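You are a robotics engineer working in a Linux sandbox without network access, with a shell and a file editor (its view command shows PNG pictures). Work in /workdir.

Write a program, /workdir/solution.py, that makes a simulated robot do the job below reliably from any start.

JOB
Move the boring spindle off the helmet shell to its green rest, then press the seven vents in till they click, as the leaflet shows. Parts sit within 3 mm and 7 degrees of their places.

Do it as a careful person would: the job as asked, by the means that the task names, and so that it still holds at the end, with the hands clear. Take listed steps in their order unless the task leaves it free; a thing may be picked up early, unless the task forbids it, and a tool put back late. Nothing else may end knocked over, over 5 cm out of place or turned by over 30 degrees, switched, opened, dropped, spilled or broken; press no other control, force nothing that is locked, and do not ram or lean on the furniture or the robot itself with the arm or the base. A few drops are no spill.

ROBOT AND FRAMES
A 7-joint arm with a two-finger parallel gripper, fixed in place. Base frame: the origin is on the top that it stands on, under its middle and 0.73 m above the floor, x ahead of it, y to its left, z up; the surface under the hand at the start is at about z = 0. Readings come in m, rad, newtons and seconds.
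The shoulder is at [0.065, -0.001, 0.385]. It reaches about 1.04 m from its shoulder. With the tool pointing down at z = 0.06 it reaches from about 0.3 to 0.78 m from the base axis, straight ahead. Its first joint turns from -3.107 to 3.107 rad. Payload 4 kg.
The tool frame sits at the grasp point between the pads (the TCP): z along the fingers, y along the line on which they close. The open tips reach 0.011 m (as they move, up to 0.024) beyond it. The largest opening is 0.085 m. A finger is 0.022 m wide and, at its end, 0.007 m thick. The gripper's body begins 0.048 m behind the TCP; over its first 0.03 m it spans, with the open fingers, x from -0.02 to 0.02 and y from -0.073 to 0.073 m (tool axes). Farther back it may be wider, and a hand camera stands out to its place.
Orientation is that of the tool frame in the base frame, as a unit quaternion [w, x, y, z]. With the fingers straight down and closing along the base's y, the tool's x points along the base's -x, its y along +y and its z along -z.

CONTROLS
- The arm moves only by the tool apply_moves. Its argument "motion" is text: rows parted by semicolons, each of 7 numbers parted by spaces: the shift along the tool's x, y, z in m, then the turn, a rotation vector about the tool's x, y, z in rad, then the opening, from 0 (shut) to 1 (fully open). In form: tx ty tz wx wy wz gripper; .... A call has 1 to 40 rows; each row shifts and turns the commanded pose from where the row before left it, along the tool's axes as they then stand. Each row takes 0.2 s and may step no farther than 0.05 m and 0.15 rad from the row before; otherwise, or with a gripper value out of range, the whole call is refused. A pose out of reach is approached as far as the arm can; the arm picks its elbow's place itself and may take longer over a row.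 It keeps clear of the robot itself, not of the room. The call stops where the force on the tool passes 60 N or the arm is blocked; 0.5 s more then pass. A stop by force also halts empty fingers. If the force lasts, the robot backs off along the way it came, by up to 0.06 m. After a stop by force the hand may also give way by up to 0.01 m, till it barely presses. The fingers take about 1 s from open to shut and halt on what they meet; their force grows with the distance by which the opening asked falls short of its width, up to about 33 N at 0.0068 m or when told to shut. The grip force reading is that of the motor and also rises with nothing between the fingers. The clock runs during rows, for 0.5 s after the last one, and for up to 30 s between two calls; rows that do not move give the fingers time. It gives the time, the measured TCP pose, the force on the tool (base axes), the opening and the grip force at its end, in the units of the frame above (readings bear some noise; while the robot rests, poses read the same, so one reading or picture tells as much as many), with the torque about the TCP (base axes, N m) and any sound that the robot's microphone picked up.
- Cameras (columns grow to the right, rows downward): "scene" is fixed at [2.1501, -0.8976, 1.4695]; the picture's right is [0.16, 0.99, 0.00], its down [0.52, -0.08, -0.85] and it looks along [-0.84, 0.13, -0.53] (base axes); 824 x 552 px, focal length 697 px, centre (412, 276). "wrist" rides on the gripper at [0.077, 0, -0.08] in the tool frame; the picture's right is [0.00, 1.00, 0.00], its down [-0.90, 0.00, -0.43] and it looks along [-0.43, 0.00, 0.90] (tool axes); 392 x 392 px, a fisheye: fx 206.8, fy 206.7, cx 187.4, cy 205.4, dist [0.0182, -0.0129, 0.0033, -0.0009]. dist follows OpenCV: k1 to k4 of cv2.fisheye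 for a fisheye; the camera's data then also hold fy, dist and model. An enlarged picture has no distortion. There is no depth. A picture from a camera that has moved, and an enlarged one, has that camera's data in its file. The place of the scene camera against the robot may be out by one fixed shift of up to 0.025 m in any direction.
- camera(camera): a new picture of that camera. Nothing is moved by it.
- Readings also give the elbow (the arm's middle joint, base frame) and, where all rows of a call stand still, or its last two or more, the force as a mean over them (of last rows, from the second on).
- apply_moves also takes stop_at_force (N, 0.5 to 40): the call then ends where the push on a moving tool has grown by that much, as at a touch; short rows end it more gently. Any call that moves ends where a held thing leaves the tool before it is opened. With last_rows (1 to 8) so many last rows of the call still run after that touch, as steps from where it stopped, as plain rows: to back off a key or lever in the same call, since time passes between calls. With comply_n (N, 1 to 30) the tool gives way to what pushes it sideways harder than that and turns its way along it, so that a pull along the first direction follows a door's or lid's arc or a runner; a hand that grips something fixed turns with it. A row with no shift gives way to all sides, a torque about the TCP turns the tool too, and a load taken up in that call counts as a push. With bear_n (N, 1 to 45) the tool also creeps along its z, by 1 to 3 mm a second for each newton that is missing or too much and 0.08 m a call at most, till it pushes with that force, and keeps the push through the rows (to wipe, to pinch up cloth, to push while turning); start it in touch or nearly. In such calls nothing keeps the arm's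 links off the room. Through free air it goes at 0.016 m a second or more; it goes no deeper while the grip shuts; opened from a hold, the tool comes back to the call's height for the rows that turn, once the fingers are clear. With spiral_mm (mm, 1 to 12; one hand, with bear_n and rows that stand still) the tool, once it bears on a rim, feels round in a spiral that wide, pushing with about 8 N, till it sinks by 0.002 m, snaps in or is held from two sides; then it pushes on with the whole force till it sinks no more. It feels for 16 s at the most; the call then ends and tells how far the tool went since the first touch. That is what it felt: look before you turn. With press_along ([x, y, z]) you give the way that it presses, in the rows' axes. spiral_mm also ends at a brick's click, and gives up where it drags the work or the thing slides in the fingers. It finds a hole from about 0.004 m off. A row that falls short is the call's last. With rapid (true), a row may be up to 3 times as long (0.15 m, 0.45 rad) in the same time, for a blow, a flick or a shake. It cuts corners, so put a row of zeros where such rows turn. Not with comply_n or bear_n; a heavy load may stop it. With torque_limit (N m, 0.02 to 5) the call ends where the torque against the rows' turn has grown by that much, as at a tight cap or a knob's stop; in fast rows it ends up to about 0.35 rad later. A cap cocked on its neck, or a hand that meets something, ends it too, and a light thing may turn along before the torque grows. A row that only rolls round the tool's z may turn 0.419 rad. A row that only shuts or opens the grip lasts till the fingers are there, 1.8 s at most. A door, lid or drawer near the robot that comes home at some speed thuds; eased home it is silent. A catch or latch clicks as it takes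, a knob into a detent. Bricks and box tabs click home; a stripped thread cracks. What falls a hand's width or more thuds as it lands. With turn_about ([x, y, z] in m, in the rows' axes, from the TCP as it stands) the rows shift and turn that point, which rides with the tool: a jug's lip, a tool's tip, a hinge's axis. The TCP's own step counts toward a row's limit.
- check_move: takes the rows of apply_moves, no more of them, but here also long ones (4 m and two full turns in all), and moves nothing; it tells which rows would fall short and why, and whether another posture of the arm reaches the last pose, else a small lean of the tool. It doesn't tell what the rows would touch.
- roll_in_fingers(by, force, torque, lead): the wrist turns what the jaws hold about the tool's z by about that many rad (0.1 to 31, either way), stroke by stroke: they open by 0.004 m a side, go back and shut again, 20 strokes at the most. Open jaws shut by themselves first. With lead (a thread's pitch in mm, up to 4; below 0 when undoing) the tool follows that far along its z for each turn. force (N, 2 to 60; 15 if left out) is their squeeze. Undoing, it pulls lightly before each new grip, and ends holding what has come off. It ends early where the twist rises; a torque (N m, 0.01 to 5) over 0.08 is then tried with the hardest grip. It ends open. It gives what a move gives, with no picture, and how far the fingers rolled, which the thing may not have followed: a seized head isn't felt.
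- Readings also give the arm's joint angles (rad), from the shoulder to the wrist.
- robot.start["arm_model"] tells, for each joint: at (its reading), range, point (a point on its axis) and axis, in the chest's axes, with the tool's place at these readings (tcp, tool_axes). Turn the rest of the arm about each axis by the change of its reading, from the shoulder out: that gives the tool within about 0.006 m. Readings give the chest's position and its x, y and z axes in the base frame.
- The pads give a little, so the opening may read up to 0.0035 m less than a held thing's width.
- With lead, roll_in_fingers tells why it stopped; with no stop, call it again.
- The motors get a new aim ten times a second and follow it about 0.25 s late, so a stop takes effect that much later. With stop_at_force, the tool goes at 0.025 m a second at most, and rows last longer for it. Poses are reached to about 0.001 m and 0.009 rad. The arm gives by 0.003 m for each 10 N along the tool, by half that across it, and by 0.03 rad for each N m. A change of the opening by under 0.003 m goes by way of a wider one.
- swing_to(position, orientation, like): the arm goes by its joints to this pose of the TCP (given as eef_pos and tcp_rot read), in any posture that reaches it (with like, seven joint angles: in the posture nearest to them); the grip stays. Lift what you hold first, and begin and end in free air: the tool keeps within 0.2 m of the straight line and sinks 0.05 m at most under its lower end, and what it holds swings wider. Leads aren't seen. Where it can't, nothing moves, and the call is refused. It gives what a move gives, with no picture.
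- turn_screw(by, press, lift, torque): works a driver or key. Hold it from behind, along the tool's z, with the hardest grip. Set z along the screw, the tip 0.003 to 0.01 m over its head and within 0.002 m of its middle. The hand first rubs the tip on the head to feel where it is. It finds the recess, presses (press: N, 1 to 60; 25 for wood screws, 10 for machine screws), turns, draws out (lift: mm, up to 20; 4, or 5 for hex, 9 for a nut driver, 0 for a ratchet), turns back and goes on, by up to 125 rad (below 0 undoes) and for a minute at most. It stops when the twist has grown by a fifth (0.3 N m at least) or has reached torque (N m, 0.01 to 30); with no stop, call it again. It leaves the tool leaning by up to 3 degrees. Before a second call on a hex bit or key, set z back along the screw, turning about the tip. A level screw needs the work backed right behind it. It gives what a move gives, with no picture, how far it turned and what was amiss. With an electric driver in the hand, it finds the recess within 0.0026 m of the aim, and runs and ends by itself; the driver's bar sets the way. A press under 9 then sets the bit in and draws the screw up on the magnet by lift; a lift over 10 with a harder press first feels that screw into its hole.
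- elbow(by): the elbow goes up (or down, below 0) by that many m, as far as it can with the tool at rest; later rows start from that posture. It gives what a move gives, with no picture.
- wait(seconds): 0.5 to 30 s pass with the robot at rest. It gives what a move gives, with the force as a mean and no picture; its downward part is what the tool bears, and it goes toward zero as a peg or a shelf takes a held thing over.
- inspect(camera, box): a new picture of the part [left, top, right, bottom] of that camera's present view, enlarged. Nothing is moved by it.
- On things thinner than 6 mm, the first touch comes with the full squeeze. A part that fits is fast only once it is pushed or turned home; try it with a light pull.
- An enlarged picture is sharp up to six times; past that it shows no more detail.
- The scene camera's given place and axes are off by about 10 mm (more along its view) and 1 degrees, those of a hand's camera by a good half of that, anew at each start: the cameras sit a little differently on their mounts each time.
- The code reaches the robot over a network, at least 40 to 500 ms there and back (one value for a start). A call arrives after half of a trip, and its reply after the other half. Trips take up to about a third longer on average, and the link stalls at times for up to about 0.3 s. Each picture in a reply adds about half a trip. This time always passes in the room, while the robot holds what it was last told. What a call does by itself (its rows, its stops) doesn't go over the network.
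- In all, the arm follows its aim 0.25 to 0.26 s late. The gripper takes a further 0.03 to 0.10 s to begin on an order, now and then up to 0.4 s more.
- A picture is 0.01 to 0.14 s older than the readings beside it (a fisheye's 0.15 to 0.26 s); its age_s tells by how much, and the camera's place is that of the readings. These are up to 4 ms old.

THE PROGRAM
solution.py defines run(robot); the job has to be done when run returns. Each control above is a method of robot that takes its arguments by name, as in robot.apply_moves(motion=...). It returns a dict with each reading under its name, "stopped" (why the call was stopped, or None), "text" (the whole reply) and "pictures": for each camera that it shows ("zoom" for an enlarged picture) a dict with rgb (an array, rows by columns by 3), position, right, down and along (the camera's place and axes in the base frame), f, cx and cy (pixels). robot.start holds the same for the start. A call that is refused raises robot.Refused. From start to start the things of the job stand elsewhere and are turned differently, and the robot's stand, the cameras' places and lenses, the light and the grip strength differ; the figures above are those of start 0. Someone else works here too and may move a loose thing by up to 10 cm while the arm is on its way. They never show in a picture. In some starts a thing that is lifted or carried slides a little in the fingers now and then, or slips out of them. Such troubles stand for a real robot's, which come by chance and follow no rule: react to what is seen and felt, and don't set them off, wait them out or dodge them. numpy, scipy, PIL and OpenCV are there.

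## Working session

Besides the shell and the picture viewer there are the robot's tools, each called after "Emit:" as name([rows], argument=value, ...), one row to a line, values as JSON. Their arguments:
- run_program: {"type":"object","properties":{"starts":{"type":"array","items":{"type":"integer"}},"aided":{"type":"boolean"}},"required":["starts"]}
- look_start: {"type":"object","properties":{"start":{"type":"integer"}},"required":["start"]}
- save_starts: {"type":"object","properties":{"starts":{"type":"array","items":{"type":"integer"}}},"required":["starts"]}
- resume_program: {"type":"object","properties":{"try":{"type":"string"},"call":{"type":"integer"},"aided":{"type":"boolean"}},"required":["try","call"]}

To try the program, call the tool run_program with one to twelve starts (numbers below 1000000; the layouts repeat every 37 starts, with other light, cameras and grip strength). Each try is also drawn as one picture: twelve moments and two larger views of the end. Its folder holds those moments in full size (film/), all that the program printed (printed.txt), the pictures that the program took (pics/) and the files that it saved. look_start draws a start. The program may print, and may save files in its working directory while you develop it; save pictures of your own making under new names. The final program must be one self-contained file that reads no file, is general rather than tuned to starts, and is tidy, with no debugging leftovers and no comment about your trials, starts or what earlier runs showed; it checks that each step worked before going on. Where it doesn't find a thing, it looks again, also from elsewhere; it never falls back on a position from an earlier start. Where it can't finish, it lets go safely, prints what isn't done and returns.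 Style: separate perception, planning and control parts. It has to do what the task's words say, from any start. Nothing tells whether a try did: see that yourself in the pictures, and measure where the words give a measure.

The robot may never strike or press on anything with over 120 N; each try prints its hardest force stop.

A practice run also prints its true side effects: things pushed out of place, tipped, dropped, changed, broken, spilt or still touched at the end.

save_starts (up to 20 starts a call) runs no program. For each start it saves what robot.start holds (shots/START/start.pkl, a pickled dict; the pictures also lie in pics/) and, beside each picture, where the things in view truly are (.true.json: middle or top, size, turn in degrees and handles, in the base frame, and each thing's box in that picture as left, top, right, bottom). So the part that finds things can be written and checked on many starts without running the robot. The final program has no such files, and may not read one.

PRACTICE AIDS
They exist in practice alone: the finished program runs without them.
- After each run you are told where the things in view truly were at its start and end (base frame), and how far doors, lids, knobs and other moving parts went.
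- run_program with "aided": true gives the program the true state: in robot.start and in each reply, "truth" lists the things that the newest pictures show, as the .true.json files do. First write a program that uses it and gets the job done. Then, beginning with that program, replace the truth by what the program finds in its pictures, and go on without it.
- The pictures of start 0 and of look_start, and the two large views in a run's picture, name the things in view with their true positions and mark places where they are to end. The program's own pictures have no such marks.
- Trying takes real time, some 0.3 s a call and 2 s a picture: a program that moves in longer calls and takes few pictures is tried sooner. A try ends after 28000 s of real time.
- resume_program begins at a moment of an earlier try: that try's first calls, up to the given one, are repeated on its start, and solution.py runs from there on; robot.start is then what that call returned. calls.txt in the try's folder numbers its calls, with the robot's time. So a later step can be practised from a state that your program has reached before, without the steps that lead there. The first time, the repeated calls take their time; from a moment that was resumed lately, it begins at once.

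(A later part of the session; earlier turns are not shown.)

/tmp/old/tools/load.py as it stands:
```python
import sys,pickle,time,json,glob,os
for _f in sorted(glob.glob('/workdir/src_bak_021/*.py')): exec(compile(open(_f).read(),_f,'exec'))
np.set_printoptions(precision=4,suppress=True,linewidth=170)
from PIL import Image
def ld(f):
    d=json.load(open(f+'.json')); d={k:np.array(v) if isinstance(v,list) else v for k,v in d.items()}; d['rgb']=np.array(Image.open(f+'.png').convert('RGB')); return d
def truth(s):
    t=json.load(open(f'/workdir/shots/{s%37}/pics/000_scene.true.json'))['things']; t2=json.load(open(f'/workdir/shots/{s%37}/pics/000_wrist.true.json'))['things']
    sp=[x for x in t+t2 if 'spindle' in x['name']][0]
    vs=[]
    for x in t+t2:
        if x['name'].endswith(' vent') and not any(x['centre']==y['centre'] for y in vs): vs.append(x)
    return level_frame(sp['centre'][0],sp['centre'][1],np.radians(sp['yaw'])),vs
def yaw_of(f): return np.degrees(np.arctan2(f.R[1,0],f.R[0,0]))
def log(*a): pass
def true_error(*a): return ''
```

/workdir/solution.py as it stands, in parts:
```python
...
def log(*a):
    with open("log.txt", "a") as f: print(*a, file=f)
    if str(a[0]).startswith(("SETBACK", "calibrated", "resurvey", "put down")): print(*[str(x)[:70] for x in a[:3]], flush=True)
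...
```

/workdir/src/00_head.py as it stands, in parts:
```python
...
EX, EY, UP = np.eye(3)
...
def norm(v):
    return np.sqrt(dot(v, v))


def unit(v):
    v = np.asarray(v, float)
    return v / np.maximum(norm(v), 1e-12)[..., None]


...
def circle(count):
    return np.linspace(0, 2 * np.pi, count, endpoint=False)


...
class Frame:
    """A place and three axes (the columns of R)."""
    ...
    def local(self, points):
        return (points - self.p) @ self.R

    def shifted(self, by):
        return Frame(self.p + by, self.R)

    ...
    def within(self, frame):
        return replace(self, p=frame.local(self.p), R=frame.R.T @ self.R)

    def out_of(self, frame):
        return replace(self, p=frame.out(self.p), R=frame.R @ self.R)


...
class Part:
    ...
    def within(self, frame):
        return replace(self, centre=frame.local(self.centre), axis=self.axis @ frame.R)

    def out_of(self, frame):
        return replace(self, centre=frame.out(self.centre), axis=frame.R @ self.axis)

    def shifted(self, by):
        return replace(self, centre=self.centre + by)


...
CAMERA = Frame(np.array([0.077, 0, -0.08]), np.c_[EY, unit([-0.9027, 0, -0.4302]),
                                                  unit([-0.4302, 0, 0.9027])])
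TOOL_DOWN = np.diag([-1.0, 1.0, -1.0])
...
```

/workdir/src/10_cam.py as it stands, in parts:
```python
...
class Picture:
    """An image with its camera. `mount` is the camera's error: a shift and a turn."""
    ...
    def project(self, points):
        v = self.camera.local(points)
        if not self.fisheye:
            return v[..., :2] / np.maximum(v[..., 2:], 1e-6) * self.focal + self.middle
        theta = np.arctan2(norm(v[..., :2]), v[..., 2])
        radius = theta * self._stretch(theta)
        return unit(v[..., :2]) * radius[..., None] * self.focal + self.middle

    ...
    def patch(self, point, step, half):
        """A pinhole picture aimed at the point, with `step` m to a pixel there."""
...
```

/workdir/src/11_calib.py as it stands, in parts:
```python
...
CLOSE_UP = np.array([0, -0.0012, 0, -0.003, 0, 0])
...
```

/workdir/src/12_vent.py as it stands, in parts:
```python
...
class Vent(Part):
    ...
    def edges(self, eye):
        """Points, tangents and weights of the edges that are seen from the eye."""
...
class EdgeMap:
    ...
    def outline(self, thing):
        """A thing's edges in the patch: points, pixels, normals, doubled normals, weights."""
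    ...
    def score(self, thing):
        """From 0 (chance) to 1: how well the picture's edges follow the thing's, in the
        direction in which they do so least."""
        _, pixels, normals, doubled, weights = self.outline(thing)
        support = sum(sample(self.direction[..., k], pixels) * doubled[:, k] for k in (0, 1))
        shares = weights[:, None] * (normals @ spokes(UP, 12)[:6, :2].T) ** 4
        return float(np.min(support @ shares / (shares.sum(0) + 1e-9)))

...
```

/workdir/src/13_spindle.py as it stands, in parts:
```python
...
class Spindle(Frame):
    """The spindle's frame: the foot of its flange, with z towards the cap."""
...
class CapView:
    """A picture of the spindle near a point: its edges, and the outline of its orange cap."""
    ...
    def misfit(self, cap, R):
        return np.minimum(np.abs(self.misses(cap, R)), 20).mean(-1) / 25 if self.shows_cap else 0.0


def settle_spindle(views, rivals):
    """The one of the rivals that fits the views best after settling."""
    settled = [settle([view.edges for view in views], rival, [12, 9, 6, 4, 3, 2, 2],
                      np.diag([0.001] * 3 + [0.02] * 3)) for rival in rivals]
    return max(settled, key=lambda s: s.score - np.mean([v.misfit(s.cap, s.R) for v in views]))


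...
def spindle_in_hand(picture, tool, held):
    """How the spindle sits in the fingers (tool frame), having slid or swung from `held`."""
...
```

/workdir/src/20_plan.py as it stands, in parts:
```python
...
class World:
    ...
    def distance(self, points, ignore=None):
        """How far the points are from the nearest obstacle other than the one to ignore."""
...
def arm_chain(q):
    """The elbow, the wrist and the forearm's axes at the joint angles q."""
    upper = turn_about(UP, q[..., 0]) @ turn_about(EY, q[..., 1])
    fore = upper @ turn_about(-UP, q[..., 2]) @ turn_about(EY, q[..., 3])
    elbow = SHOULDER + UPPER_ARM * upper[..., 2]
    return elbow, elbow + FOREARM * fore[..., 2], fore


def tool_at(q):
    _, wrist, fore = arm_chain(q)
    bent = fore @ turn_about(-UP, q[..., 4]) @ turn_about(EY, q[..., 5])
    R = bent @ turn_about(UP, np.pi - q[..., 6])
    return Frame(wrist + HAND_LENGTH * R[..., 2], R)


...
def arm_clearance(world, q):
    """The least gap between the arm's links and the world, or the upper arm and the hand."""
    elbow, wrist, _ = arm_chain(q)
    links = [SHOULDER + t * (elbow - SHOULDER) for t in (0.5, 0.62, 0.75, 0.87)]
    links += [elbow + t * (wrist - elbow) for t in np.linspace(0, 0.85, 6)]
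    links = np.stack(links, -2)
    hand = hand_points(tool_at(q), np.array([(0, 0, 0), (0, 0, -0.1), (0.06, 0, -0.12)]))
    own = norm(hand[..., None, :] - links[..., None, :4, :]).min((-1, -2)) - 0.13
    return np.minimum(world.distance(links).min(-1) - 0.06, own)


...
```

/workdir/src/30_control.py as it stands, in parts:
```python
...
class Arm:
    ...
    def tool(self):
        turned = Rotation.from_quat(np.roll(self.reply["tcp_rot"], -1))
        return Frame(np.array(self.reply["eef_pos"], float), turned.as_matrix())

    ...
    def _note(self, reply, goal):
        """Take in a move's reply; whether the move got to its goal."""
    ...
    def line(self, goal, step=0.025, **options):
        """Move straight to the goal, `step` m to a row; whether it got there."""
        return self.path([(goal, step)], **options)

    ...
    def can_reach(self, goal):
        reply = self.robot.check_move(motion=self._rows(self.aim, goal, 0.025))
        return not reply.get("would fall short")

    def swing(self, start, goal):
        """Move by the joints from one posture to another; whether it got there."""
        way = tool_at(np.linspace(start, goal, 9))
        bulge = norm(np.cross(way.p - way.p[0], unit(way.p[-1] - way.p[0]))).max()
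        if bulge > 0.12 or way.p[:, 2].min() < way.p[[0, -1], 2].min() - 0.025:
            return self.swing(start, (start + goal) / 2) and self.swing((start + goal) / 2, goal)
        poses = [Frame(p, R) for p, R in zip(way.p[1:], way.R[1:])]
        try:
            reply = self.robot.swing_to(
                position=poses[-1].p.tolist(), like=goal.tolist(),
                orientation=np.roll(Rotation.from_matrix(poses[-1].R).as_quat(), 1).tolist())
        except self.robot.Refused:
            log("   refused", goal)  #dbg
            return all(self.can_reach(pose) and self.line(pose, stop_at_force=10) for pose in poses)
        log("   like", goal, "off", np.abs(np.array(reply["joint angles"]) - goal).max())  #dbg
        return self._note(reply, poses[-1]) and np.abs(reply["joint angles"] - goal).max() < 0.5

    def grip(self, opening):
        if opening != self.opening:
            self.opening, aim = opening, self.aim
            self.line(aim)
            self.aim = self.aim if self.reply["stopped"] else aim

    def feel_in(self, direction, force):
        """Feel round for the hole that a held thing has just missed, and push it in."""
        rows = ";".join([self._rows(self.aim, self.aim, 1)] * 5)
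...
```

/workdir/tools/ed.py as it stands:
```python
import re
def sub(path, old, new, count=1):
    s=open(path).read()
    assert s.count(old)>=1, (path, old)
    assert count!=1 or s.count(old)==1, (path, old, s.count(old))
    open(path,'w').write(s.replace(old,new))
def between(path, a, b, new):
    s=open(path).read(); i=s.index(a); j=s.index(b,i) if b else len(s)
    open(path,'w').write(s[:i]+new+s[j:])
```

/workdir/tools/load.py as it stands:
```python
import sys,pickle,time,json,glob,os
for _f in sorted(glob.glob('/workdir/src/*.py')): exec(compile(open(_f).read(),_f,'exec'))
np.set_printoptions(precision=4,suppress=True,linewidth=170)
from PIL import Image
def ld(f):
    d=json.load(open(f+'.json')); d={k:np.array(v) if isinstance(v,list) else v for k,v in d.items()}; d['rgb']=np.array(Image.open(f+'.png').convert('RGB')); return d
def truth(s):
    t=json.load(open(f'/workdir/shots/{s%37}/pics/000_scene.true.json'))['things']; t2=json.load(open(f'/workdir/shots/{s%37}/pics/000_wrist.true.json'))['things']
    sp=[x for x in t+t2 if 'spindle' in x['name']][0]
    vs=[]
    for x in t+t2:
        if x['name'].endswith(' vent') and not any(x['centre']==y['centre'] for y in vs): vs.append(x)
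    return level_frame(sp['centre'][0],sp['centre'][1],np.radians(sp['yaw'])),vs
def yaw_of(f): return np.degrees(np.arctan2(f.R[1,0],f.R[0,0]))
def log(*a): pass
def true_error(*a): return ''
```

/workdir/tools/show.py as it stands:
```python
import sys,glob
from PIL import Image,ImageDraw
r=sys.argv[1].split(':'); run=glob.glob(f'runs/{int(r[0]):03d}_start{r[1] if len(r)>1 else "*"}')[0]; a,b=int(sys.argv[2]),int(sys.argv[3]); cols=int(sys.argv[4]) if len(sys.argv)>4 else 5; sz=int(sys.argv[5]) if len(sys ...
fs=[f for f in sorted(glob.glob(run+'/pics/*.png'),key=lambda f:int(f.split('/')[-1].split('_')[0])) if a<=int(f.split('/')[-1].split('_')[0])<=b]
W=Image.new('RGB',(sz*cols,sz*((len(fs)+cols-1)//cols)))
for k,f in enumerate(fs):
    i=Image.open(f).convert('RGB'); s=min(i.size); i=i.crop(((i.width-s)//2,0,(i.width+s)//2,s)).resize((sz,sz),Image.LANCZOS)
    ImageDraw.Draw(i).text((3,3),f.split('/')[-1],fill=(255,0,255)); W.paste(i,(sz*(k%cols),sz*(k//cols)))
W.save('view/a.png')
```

Emit:
resume_program(try="023_start61", call=384)

```text
start 61: the program ran to its end; ended at 736 s after 21 calls; force stops 0; side effects: none; picture: runs/024_start61/film.png
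truly, at the start (base frame, m): boring spindle middle [0.453, 0.01, 0.242], turned -45.0 degrees; red vent middle [0.152, 0.056, 0.012], turned -45.0 degrees; blue vent middle [0.762, -0.118, 0.021], turned -110.0 degrees; yellow vent middle [0.23, -0.019, 0.011], turned -48.0 degrees; yellow vent middle [0.63, -0.312, 0.021], turned 145.0 degrees; blue vent middle [0.244, 0.262, 0.021], turned -73.0 degrees; red vent middle [0.53, -0.294, 0.021], turned 55.0 degrees; white vent middle [0.204, 0.153, 0.021], turned 72.0 degrees
truly, at the end (base frame, m): boring spindle middle [0.506, -0.147, 0.043], turned 10.0 degrees; red vent middle [0.335, 0.282, 0.021], turned -133.0 degrees; blue vent middle [0.49, 0.048, 0.168], turned -44.0 degrees; yellow vent middle [0.618, -0.309, 0.021], turned 149.0 degrees; blue vent middle [0.416, -0.025, 0.169], turned -157.0 degrees; red vent middle [0.467, -0.045, 0.169], turned 7.0 degrees; white vent middle [0.453, 0.01, 0.184], turned 8.0 degrees; shell vent leaflet middle [0.413, 0.428, 0.133], turned -45.0 degrees; helmet shell jig middle [0.478, -0.014, 0.095], turned -45.0 degrees; shell vent kit board middle [0.462, -0.005, 0.011], turned -45.0 degrees
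[1.41, 0.888, -0.024, 2.253, 1.712, 0.632, 0.01]
ok [ 1.3675  1.2028 -0.3821  2.342   1.8504  1.3389  2.1402] [1.386, 1.21, -0.358, 2.33, 1.854, 1.321, 2.131] None
ok [ 1.4126  0.8882 -0.0258  2.2569  1.7173  0.6341  0.0036] [1.386, 0.888, -0.058, 2.253, 1.714, 0.656, 0.016] None
ok [ 1.407   0.9275 -0.0704  2.2676  1.734   0.7222  0.2707] [1.419, 0.927, -0.052, 2.269, 1.744, 0.709, 0.26] None
ok [ 1.4013  0.9668 -0.1149  2.2782  1.7506  0.8103  0.5377] [1.403, 0.967, -0.101, 2.276, 1.759, 0.794, 0.536] None
ok [ 1.3957  1.0062 -0.1594  2.2888  1.7672  0.8984  0.8048] [1.382, 1.014, -0.175, 2.279, 1.763, 0.915, 0.812] None
ok [ 1.3901  1.0455 -0.204   2.2995  1.7839  0.9865  1.0719] [1.377, 1.052, -0.213, 2.293, 1.789, 0.993, 1.075] None
ok [ 1.3844  1.0848 -0.2485  2.3101  1.8005  1.0746  1.339 ] [1.382, 1.094, -0.251, 2.302, 1.803, 1.082, 1.339] None
ok [ 1.3788  1.1241 -0.293   2.3207  1.8171  1.1627  1.606 ] [1.375, 1.129, -0.291, 2.314, 1.824, 1.161, 1.606] None
ok [ 1.3731  1.1635 -0.3376  2.3314  1.8338  1.2508  1.8731] [1.377, 1.169, -0.33, 2.32, 1.834, 1.243, 1.881] None
ok [ 1.3675  1.2028 -0.3821  2.342   1.8504  1.3389  2.1402] [1.381, 1.211, -0.365, 2.328, 1.85, 1.328, 2.136] None
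ok [ 1.4126  0.8882 -0.0258  2.2569  1.7173  0.6341  0.0036] [1.382, 0.888, -0.063, 2.255, 1.714, 0.66, 0.017] None
[1.442, 0.927, -0.017, 2.265, 1.744, 0.679, 0.26] None
[1.489, 0.965, 0.007, 2.281, 1.773, 0.714, 0.496] None
[1.552, 0.998, 0.045, 2.292, 1.787, 0.728, 0.747] None
[1.599, 1.03, 0.073, 2.304, 1.819, 0.744, 0.995] None
[1.576, 1.04, 0.049, 2.307, 1.817, 0.796, 1.225] stopped in row 4: the arm was blocked (forearm on something outside); the commanded pose is now the measured one
```

```bash
cd /workdir && ls runs/024_start61/pics | grep png | tail -4 && python - <<'E'
exec(open('/workdir/tools/load.py').read())
fs=sorted(glob.glob('runs/024_start61/pics/*.png'))[-3:]
q=np.array([1.576,1.04,0.049,2.307,1.817,0.796,1.225]); e,w,_=arm_chain(q); print(e,w,tool_at(q).p)
J,_=truth(61); print(J.local(e),J.local(w))
out=[]
for f in fs[:2]:
    p=Picture(ld(f[:-4])); c=p.project(w).astype(int); print(c)
    im=Image.open(f).convert('RGB').crop((c[0]-120,max(0,c[1]-140),c[0]+120,max(0,c[1]-140)+240)).resize((660,660),Image.LANCZOS); out.append(np.array(im))
Image.fromarray(np.concatenate(out,1)).save('view/a.png')
E
```

```text
443_scene.png
451_scene.png
452_wrist.png
[0.0581 0.3629 0.5978] [0.0699 0.2987 0.2904] [0.2937 0.303  0.0767]
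[-0.5288 -0.0297  0.5978] [-0.4751 -0.0668  0.2904]
[604 162]
[604 162]
```

View /workdir/view/a.png

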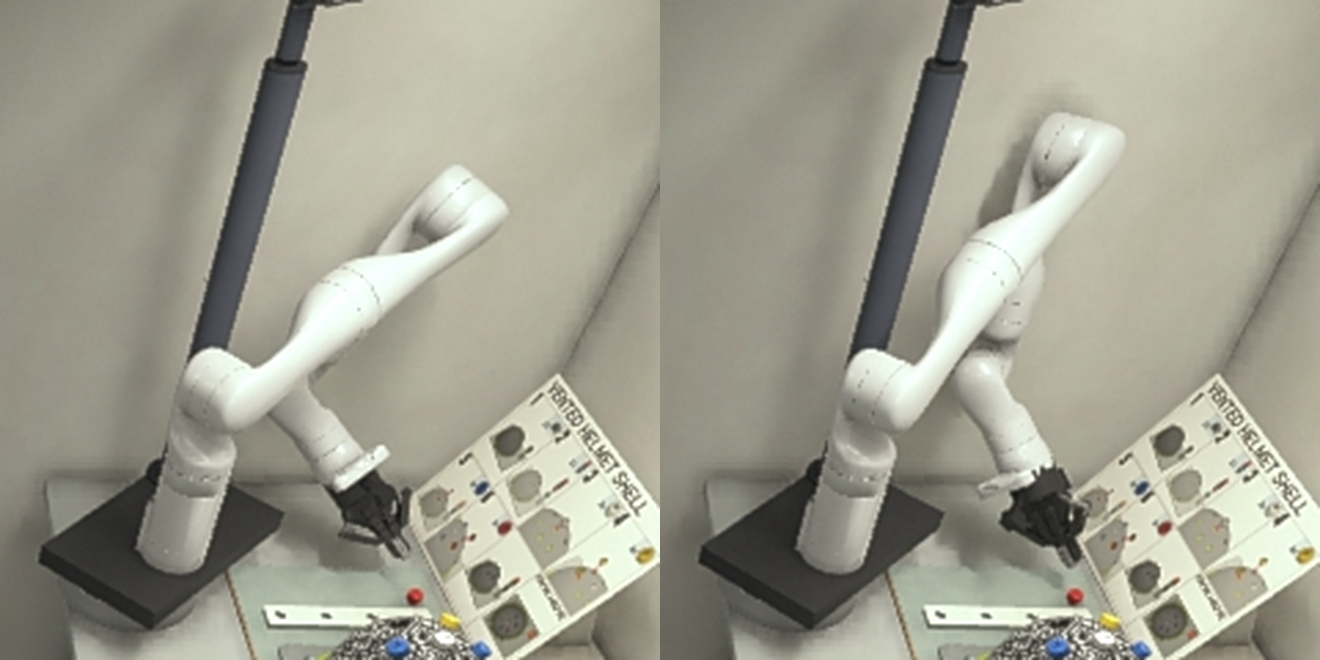

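```bash
cd /workdir && python - <<'E'
exec(open('/workdir/tools/ed.py').read())
A,P='src/30_control.py','src/20_plan.py'
between(A,'    def swing(self, start, goal):','    def grip(self','''    def swing(self, start, goal):
        """Move by the joints from one posture to another; whether it got there. A swing that
        bulges or is refused is made in halves, and a short refused one as a straight line."""
        way = tool_at(np.linspace(start, goal, 9))
        end, middle = tool_at(goal), (start + goal) / 2
        bulge = norm(np.cross(way.p - way.p[0], unit(end.p - way.p[0]))).max()

        def astray():
            return np.abs(self.reply["joint angles"] - goal).max()

        if bulge < 0.12 and way.p[:, 2].min() > way.p[[0, -1], 2].min() - 0.025:
            try:
                reply = self.robot.swing_to(
                    position=end.p.tolist(), like=goal.tolist(),
                    orientation=np.roll(Rotation.from_matrix(end.R).as_quat(), 1).tolist())
                log("   like", goal, "off", np.abs(np.array(reply["joint angles"]) - goal).max())  #dbg
                return self._note(reply, end) and astray() < 0.5
            except self.robot.Refused:
                log("   refused", goal, __import__("sys").exc_info()[1])  #dbg
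                if np.abs(goal - start).max() < 0.3:
                    return (self.can_reach(end) and self.line(end, stop_at_force=10)
                            and astray() < 0.2)
        return self.swing(start, middle) and self.swing(middle, goal)

''')
sub(P,"""    return np.minimum(world.distance(links).min(-1) - 0.06, own)""","""    radii = np.where(np.arange(links.shape[-2]) == 4, 0.08, 0.06)
    return np.minimum((world.distance(links) - radii).min(-1), own)""")
E
sed -n '/^def arm_clearance/,/^def clearance/p' src/20_plan.py; grep -h "like .* off" runs/02[0-3]_start*/log.txt | awk '{print $NF}' | sort -g | awk '{a[NR]=$1} END{print NR, a[int(NR*.5)], a[int(NR*.9)], a[int(NR*.99)], a[NR-3], a[NR-2], a[NR-1], a[NR]}'
```

```text
def arm_clearance(world, q):
    """The least gap between the arm's links and the world, or the upper arm and the hand."""
    elbow, wrist, _ = arm_chain(q)
    links = [SHOULDER + t * (elbow - SHOULDER) for t in (0.5, 0.62, 0.75, 0.87)]
    links += [elbow + t * (wrist - elbow) for t in np.linspace(0, 0.85, 6)]
    links = np.stack(links, -2)
    hand = hand_points(tool_at(q), np.array([(0, 0, 0), (0, 0, -0.1), (0.06, 0, -0.12)]))
    own = norm(hand[..., None, :] - links[..., None, :4, :]).min((-1, -2)) - 0.13
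    radii = np.where(np.arange(links.shape[-2]) == 4, 0.08, 0.06)
    return np.minimum((world.distance(links) - radii).min(-1), own)


def clearance(world, q, balls):
2221 0.01760087142741229 0.042851535194300405 0.08088385763462858 0.2843605021235225 0.46366709942886364 1.0061986516676549 1.2498821117843177
```

```bash
cd /workdir && python - <<'E'
exec(open('/workdir/tools/ed.py').read())
P='src/20_plan.py'
sub(P,"""    radii = np.where(np.arange(links.shape[-2]) == 4, 0.08, 0.06)
""","""    radii = [0.06] * 4 + [0.08] + [0.06] * 5
""")
E
grep -B3 -A4 -E "like .* off (0\.[1-9]|1\.)" runs/02[0-3]_start*/log.txt | sed -E 's/miss \[[^]]*\] F \[[^]]*\]//; s/^runs\///' | grep -E -B2 -A3 "off (0\.[2-9]|1\.)" | cut -c1-220
```

```text
020_start26/log.txt-spindle in hand 0.63 [ -1.0874   0.3568 112.1295] [0.3356 0.2149] centre [0.413  0.2779 0.2809] 0.24288014759663262 [([0.413, 0.277, 0.281], 0.0, 0)] [-0.01, -0.02, 0.01]
020_start26/log.txt-  route 1 [[-0.0, -0.0, 0.31], [0.19, 0.08, 0.28]]
020_start26/log.txt:   like [ 0.5853  0.9456  0.      0.6808 -0.0063  1.5181  2.5654] off 0.20923804865218398
020_start26/log.txt-   move [0.6042 0.363  0.3041]  w 0.0 q [0.588, 0.82, -0.03, 0.89, 0.016, 1.435, 2.534] t 73.4 the held thing left the tool; the commanded pose is now the 
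020_start26/log.txt-SETBACK what was held slipped out of the fingers
020_start26/log.txt-   move [0.568  0.3515 0.3689]  w 0.0 q [0.586, 0.81, -0.037, 0.749, 0.019, 1.587, 2.534] t 74.7 
--
020_start35/log.txt-   like [ 0.5932  0.8317  0.1349  1.941  -0.0188  0.8349 -0.4497] off 0.008096619201524935
020_start35/log.txt-   move [0.3228 0.1169 0.1009]  w 0.0216 q [0.595, 0.829, 0.143, 1.944, -0.021, 0.836, -0.443] t 356.6 
020_start35/log.txt:   like [ 0.4291  0.9493 -0.0035  1.6336 -0.1656  1.0276 -0.6317] off 0.2843605021235225
020_start35/log.txt-   move [0.3792 0.1959 0.0892]  w 0.0001 q [0.586, 0.836, 0.138, 1.918, -0.044, 0.85, -0.456] t 357.7 the held thing left the tool; the commanded pose is now the 
020_start35/log.txt-SETBACK what was held slipped out of the fingers
020_start35/log.txt-   move [0.3285 0.125  0.1492]  w 0.0001 q [0.595, 0.724, 0.147, 1.913, -0.03, 0.965, -0.459] t 358.8 
--
--
020_start36/log.txt-  route 1 None
020_start36/log.txt:   like [-0.1013 -0.0088  0.      1.6308  0.      1.5196  0.1013] off 0.274267146490533
020_start36/log.txt-   move [ 0.3686 -0.0314  0.48  ]  w 0.0852 q [0.173, -0.021, 0.272, 1.641, 0.007, 1.517, 0.098] t 7.7 
020_start36/log.txt-  route 1 None
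020_start36/log.txt-   like [-0.2754  0.2463  0.      1.593   0.      1.3022 -0.1173] off 0.019
--
020_start6/log.txt-in hand 0.9 [-0.0077 -0.0006  0.0196] [ 0.5839  0.0016 -0.8118] expected [-0.008 -0.     0.02 ] [ 0.5803  0.     -0.8144] | true red err [-0.4 -0.6 -1.1] tilt 0 (mine 1) yaw 117.0
020_start6/log.txt-  route 2 [[-0.32, 0.07, 0.05], [-0.08, 0.09, 0.22], [0.0, 0.05, 0.23]]
020_start6/log.txt:   like [-0.018   0.4689 -0.0487  1.9199 -0.4723  0.8146  1.1838] off 1.0061986516676549
020_start6/log.txt-   move [0.4611 0.1159 0.2412]  w 0.0 q [0.192, 0.866, -0.41, 1.731, -0.03, 0.948, 2.19] t 620.0 the held thing left the tool; the commanded pose is now the 
020_start6/log.txt-SETBACK what was held slipped out of the fingers
020_start6/log.txt-   move [0.3507 0.2449 0.1883]  w 0.0 q [0.171, 0.773, -0.44, 1.714, -0.044, 1.056, 2.175] t 621.5 
--
021_start43/log.txt-in hand 0.89 [-0.0067 -0.0006  0.0182] [ 0.5803  0.0009 -0.8144] expected [-0.008  0.     0.02 ] [ 0.5873  0.     -0.8093] | true red err [ 1.1 -0.8 -1.1] tilt 0 (mine 0) yaw 116.0
021_start43/log.txt-  route 2 [[-0.32, 0.07, 0.05], [0.0, 0.05, 0.25], [0.0, 0.05, 0.23]]
021_start43/log.txt:   like [-0.2277  0.4732  0.      1.8109 -0.5164  0.9974  1.0571] off 1.2498821117843177
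021_start43/log.txt-   move [0.4869 0.0328 0.2729]  w 0.0001 q [0.239, 0.941, -0.436, 1.644, 0.089, 1.061, 2.307] t 560.0 the held thing left the tool; the commanded pose is now the 
021_start43/log.txt-SETBACK what was held slipped out of the fingers
021_start43/log.txt-   move [0.3462 0.2406 0.1751]  w 0.0001 q [0.22, 0.846, -0.471, 1.635, 0.068, 1.164, 2.297] t 561.0 
--
021_start63/log.txt-in hand 0.9 [-0.0066  0.0003  0.0195] [ 0.425   0.0515 -0.9037] expected [-0.007 -0.     0.02 ] [ 0.3806  0.     -0.9247] | true yel err [ 0.5  0.2 -1. ] tilt 0 (mine 0) yaw 175.0
021_start63/log.txt-  route 3 [[0.37, -0.02, 0.05], [0.13, -0.11, 0.18], [0.04, 0.03, 0.26], [-0.04, 0.03, 0.23]]
021_start63/log.txt:   like [ 0.9426  0.777   0.8661  1.709  -0.616   0.8388 -1.7567] off 0.46366709942886364
021_start63/log.txt-   move [0.5352 0.1652 0.2072]  w 0.0001 q [0.679, 0.876, 0.499, 1.48, -0.302, 0.756, -1.293] t 181.3 the held thing left the tool; the commanded pose is now the 
021_start63/log.txt-SETBACK what was held slipped out of the fingers
021_start63/log.txt-   move [0.6135 0.1757 0.2031]  w 0.0001 q [0.688, 0.806, 0.522, 1.445, -0.269, 0.859, -1.295] t 182.3 
--
023_start61/log.txt-   like [ 0.1441  0.4301 -0.0356  1.6076 -0.016   1.0838  2.0952] off 0.017552452616623304
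023_start61/log.txt-   move [0.5143 0.0865 0.3166]  w 0.049 q [0.155, 0.429, -0.023, 1.59, -0.016, 1.101, 2.098] t 54.6 
023_start61/log.txt:   like [-0.3234  0.5326  0.      1.5438 -0.5498  0.831   1.5063] off 0.26196456312250316
023_start61/log.txt-   move [ 0.6448 -0.07    0.3235]  w 0.0 q [-0.108, 0.536, -0.009, 1.466, -0.291, 1.093, 1.763] t 56.6 the held thing left the tool; the commanded pose is now the   thud
023_start61/log.txt-SETBACK what was held slipped out of the fingers
023_start61/log.txt-   move [0.5857 0.0286 0.3677]  w 0.0 q [-0.103, 0.497, -0.009, 1.365, -0.272, 1.229, 1.717] t 57.6 
```

```bash
cd /workdir && sed -n 17,34p runs/023_start61/log.txt | cut -c1-270; ls runs/023_start61/pics | grep png | sed -n 12,24p | tr '\n' ' '; sed -n 25,45p runs/023_start61/calls.txt | tr '\n' ';'; python tools/show.py 23:61 30 52 3 420
```

```text
collars [-54.7857 -31.69   166.5975 -52.4871  29.5591 167.0198  -0.647  -49.1994 166.8324  -0.352   51.5973 166.7297  48.3951 -28.497  167.0253  53.702   30.2077 167.3286] truth [([0.453, 0.01, 0.242], -45.0, 0)]
  route 1 None
   like [0.0268 0.2456 0.     1.7186 0.     1.1774 2.329 ] off 0.023
   move [0.4525 0.0105 0.363 ] miss [-0.2709  0.3712  0.    ] F [-1.0, 0.6, 0.2] w 0.0854 q [0.005, 0.244, -0.023, 1.721, 0.005, 1.175, 2.323] t 38.4 
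pick spindle 0.262442266804081 [0.    0.    0.112] [ 0.  0. -1.] 0.085
confirm spindle 0.6298827671061306 [ 0.0001 -0.0009 -0.0003] 0.16091767185923542
   move [0.4525 0.0105 0.293 ] miss [-0.3709 -0.0288  0.1   ] F [-0.7, -0.8, 0.1] w 0.0854 q [0.0, 0.328, -0.03, 1.855, 0.012, 0.958, 2.318] t 43.6 
   move [0.4525 0.0105 0.293 ] miss [-0.5709 -0.2288  0.3   ] F [0.5, -0.1, -0.4] w 0.0439 q [-0.002, 0.326, -0.031, 1.857, 0.01, 0.958, 2.32] t 45.8 
   move [0.4525 0.0105 0.331 ] miss [ 0.0291  0.0712 -0.3   ] F [-0.1, 0.4, -5.7] w 0.0427 q [-0.007, 0.279, -0.037, 1.785, 0.01, 1.075, 2.32] t 48.5 
spindle in hand 0.53 [-55.7179 -15.8594 118.2523] [27.7467  6.6256] centre [ 0.4655 -0.0149  0.2659] 28.594378200867425 [([0.453, 0.01, 0.258], -45.0, 0)] [-0.02, -0.01, 0.01]
  route 2 [[-0.0, 0.0, 0.31], [-0.01, 0.1, 0.29], [0.19, 0.09, 0.3]]
   like [ 0.1441  0.4301 -0.0356  1.6076 -0.016   1.0838  2.0952] off 0.017552452616623304
   move [0.5143 0.0865 0.3166] miss [1.8498 1.2044 5.3949] F [1.5, 0.7, 3.7] w 0.049 q [0.155, 0.429, -0.023, 1.59, -0.016, 1.101, 2.098] t 54.6 
   like [-0.3234  0.5326  0.      1.5438 -0.5498  0.831   1.5063] off 0.26196456312250316
   move [ 0.6448 -0.07    0.3235] miss [-59.1354  98.6153  -5.8319] F [-0.3, 0.9, 0.7] w 0.0 q [-0.108, 0.536, -0.009, 1.466, -0.291, 1.093, 1.763] t 56.6 the held thing left the tool; the commanded pose is now the   thud
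SETBACK what was held slipped out of the fingers
   move [0.5857 0.0286 0.3677] miss [ 0.2  1.  -1.4] F [0.4, 0.1, -0.2] w 0.0 q [-0.103, 0.497, -0.009, 1.365, -0.272, 1.229, 1.717] t 57.6 
   move [0.5857 0.0286 0.3677] miss [ 0.4  1.8 -0.7] F [-0.2, -0.2, -0.4] w 0.0425 q [-0.101, 0.497, -0.009, 1.36, -0.271, 1.232, 1.714] t 59.1 
024_zoom.png 025_zoom.png 030_zoom.png 037_zoom.png 047_wrist.png 048_zoom.png 052_wrist.png 053_zoom.png 057_zoom.png 058_zoom.png 062_zoom.png 063_zoom.png 064_zoom.png 25 39.8 s inspect;26 43.6 s apply_moves;27 45.8 s apply_moves;28 48.5 s apply_moves;29 49.6 s wait;30 49.8 s inspect;31 54.6 s swing_to;32 56.6 s swing_to;33 57.6 s apply_moves;34 59.1 s apply_moves;35 61.7 s wait;36 63.7 s swing_to;37 64.8 s wait;38 64.9 s camera;39 65.2 s inspect;40 75.3 s swing_to;41 76.5 s wait;42 76.6 s camera;43 76.8 s inspect;44 83.9 s swing_to;45 85.0 s wait;
```

View /workdir/view/a.png

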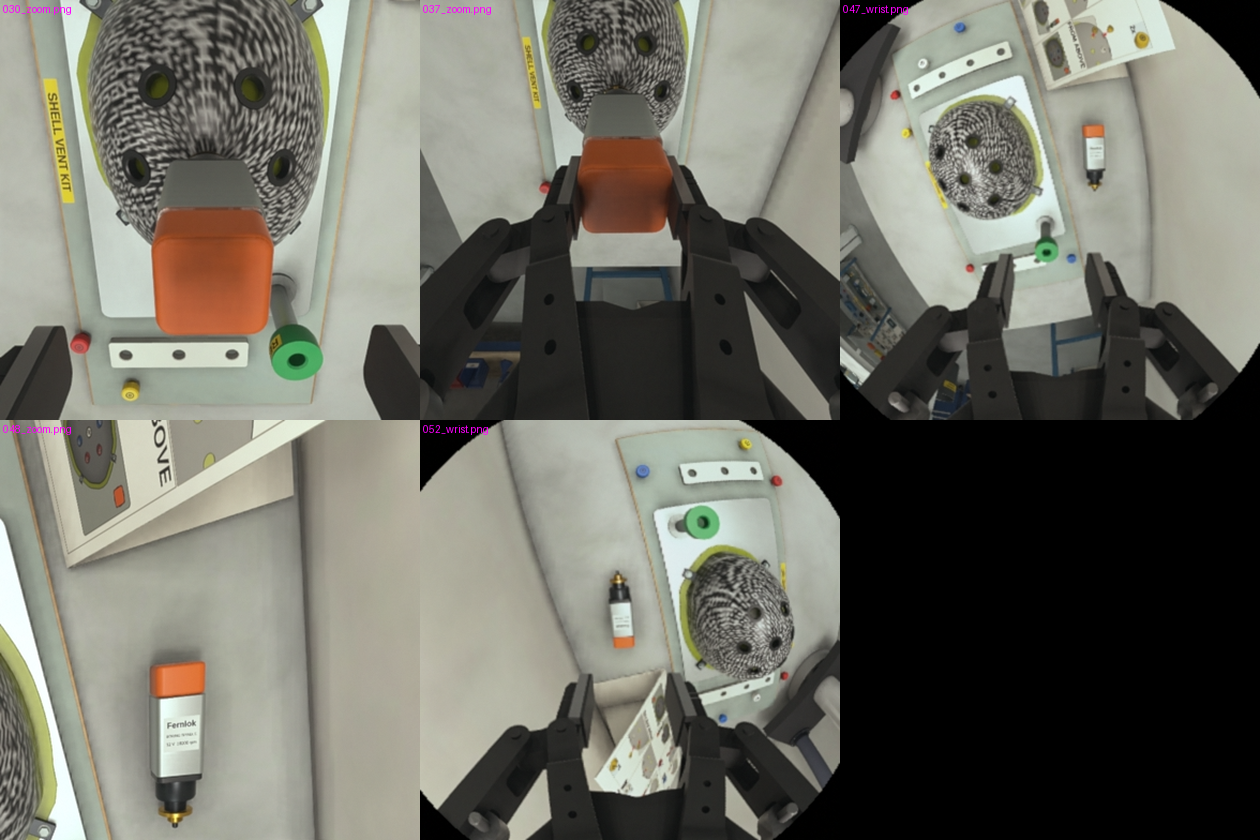

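```bash
cd /workdir && ls tools && cat > /tmp/t61.py <<'E'
exec(open('/workdir/tools/load.py').read())
d=ld('runs/023_start61/pics/037_zoom')
import re
l=[l for l in open('runs/023_start61/log.txt') if l.startswith('calibrated')][0]
mount=np.array(re.findall(r'\[([^\]]*)\]',l)[1].split(),float)+CLOSE_UP
pic=Picture(d,mount); R=pic.given.R@CAMERA.R.T; tool=Frame(pic.given.p-R@CAMERA.p,R); print(tool.p)
held=Spindle(np.array([0,0,0.112]),TOOL_DOWN)
s=spindle_in_hand(pic,tool,held); print(s.score,s.p,s.R[:,2])
view=CapView(pic,held.out_of(tool).out(0.11*UP))
for dz in (0,0.01,0.016,0.02,0.022,0.025,0.03):
    t=held.shifted([0,0,dz]); t=Spindle(t.p,t.R).out_of(tool); r=settle_spindle([view],[t]); print(dz,round(view.edges.score(t),2),round(float(view.misfit(t.cap,t.R)),2),'->',round(r.score,2),round(float(view.misfit(r.cap,r.R)),2),r.within(tool).p,r.within(tool).R[:,2])
w=s.out_of(tool); print('false',view.misfit(w.cap,w.R))
im=np.ascontiguousarray(view.patch.rgb.astype(np.uint8)); t=held.shifted([0,0,0.022]); t=Spindle(t.p,t.R).out_of(tool)
ims=[]
for th in (w,t):
    a=cv2.resize(im,None,fx=1.2,fy=1.2)
    for p in view.edges.outline(th)[1]: cv2.circle(a,tuple(np.round(p*1.2).astype(int)),1,(0,255,0),-1)
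    ims.append(a)
Image.fromarray(np.concatenate(ims,1)).save('view/a.png')
E
python /tmp/t61.py
```

```text
ba.py
build.py
ed.py
inhand.py
lib.py
lib2.py
lint.py
load.py
mont.py
ortho.py
ortho2.py
recon1.py
recon2.py
recon3.py
resume.py
show.py
story.py
summ.py
tcal.py
tchain.py
tgrip.py
tjig.py
tortho.py
tplan.py
tprof.py
tput.py
troute.py
tscan.py
tshape.py
tskirt.py
tspin.py
tswing.py
ttight.py
tvent.py
[0.4522 0.0103 0.3305]
0.5319110599945475 [-0.0552 -0.0156  0.1188] [ 0.4588  0.1164 -0.8809]
0 0.15 0.57 -> 0.3 0.58 [ 0.0096 -0.001   0.1109] [-0.0856  0.0054 -0.9963]
0.01 0.09 0.32 -> 0.22 0.4 [0.0044 0.0004 0.1205] [-0.042  -0.0024 -0.9991]
0.016 0.39 0.14 -> 0.48 0.08 [-0.0016 -0.0014  0.1336] [ 0.0114  0.0135 -0.9998]
0.02 0.41 0.08 -> 0.46 0.09 [-0.0013 -0.0009  0.1341] [ 0.0031  0.0095 -1.    ]
0.022 0.43 0.1 -> 0.47 0.1 [-0.0012 -0.0009  0.1346] [-0.004   0.0093 -0.9999]
0.025 0.19 0.2 -> 0.46 0.09 [-0.0013 -0.0009  0.1342] [ 0.0023  0.0101 -0.9999]
0.03 0.05 0.35 -> 0.47 0.08 [-0.0011 -0.0006  0.1337] [ 0.0063  0.0079 -0.9999]
false 0.10361494282672347
```

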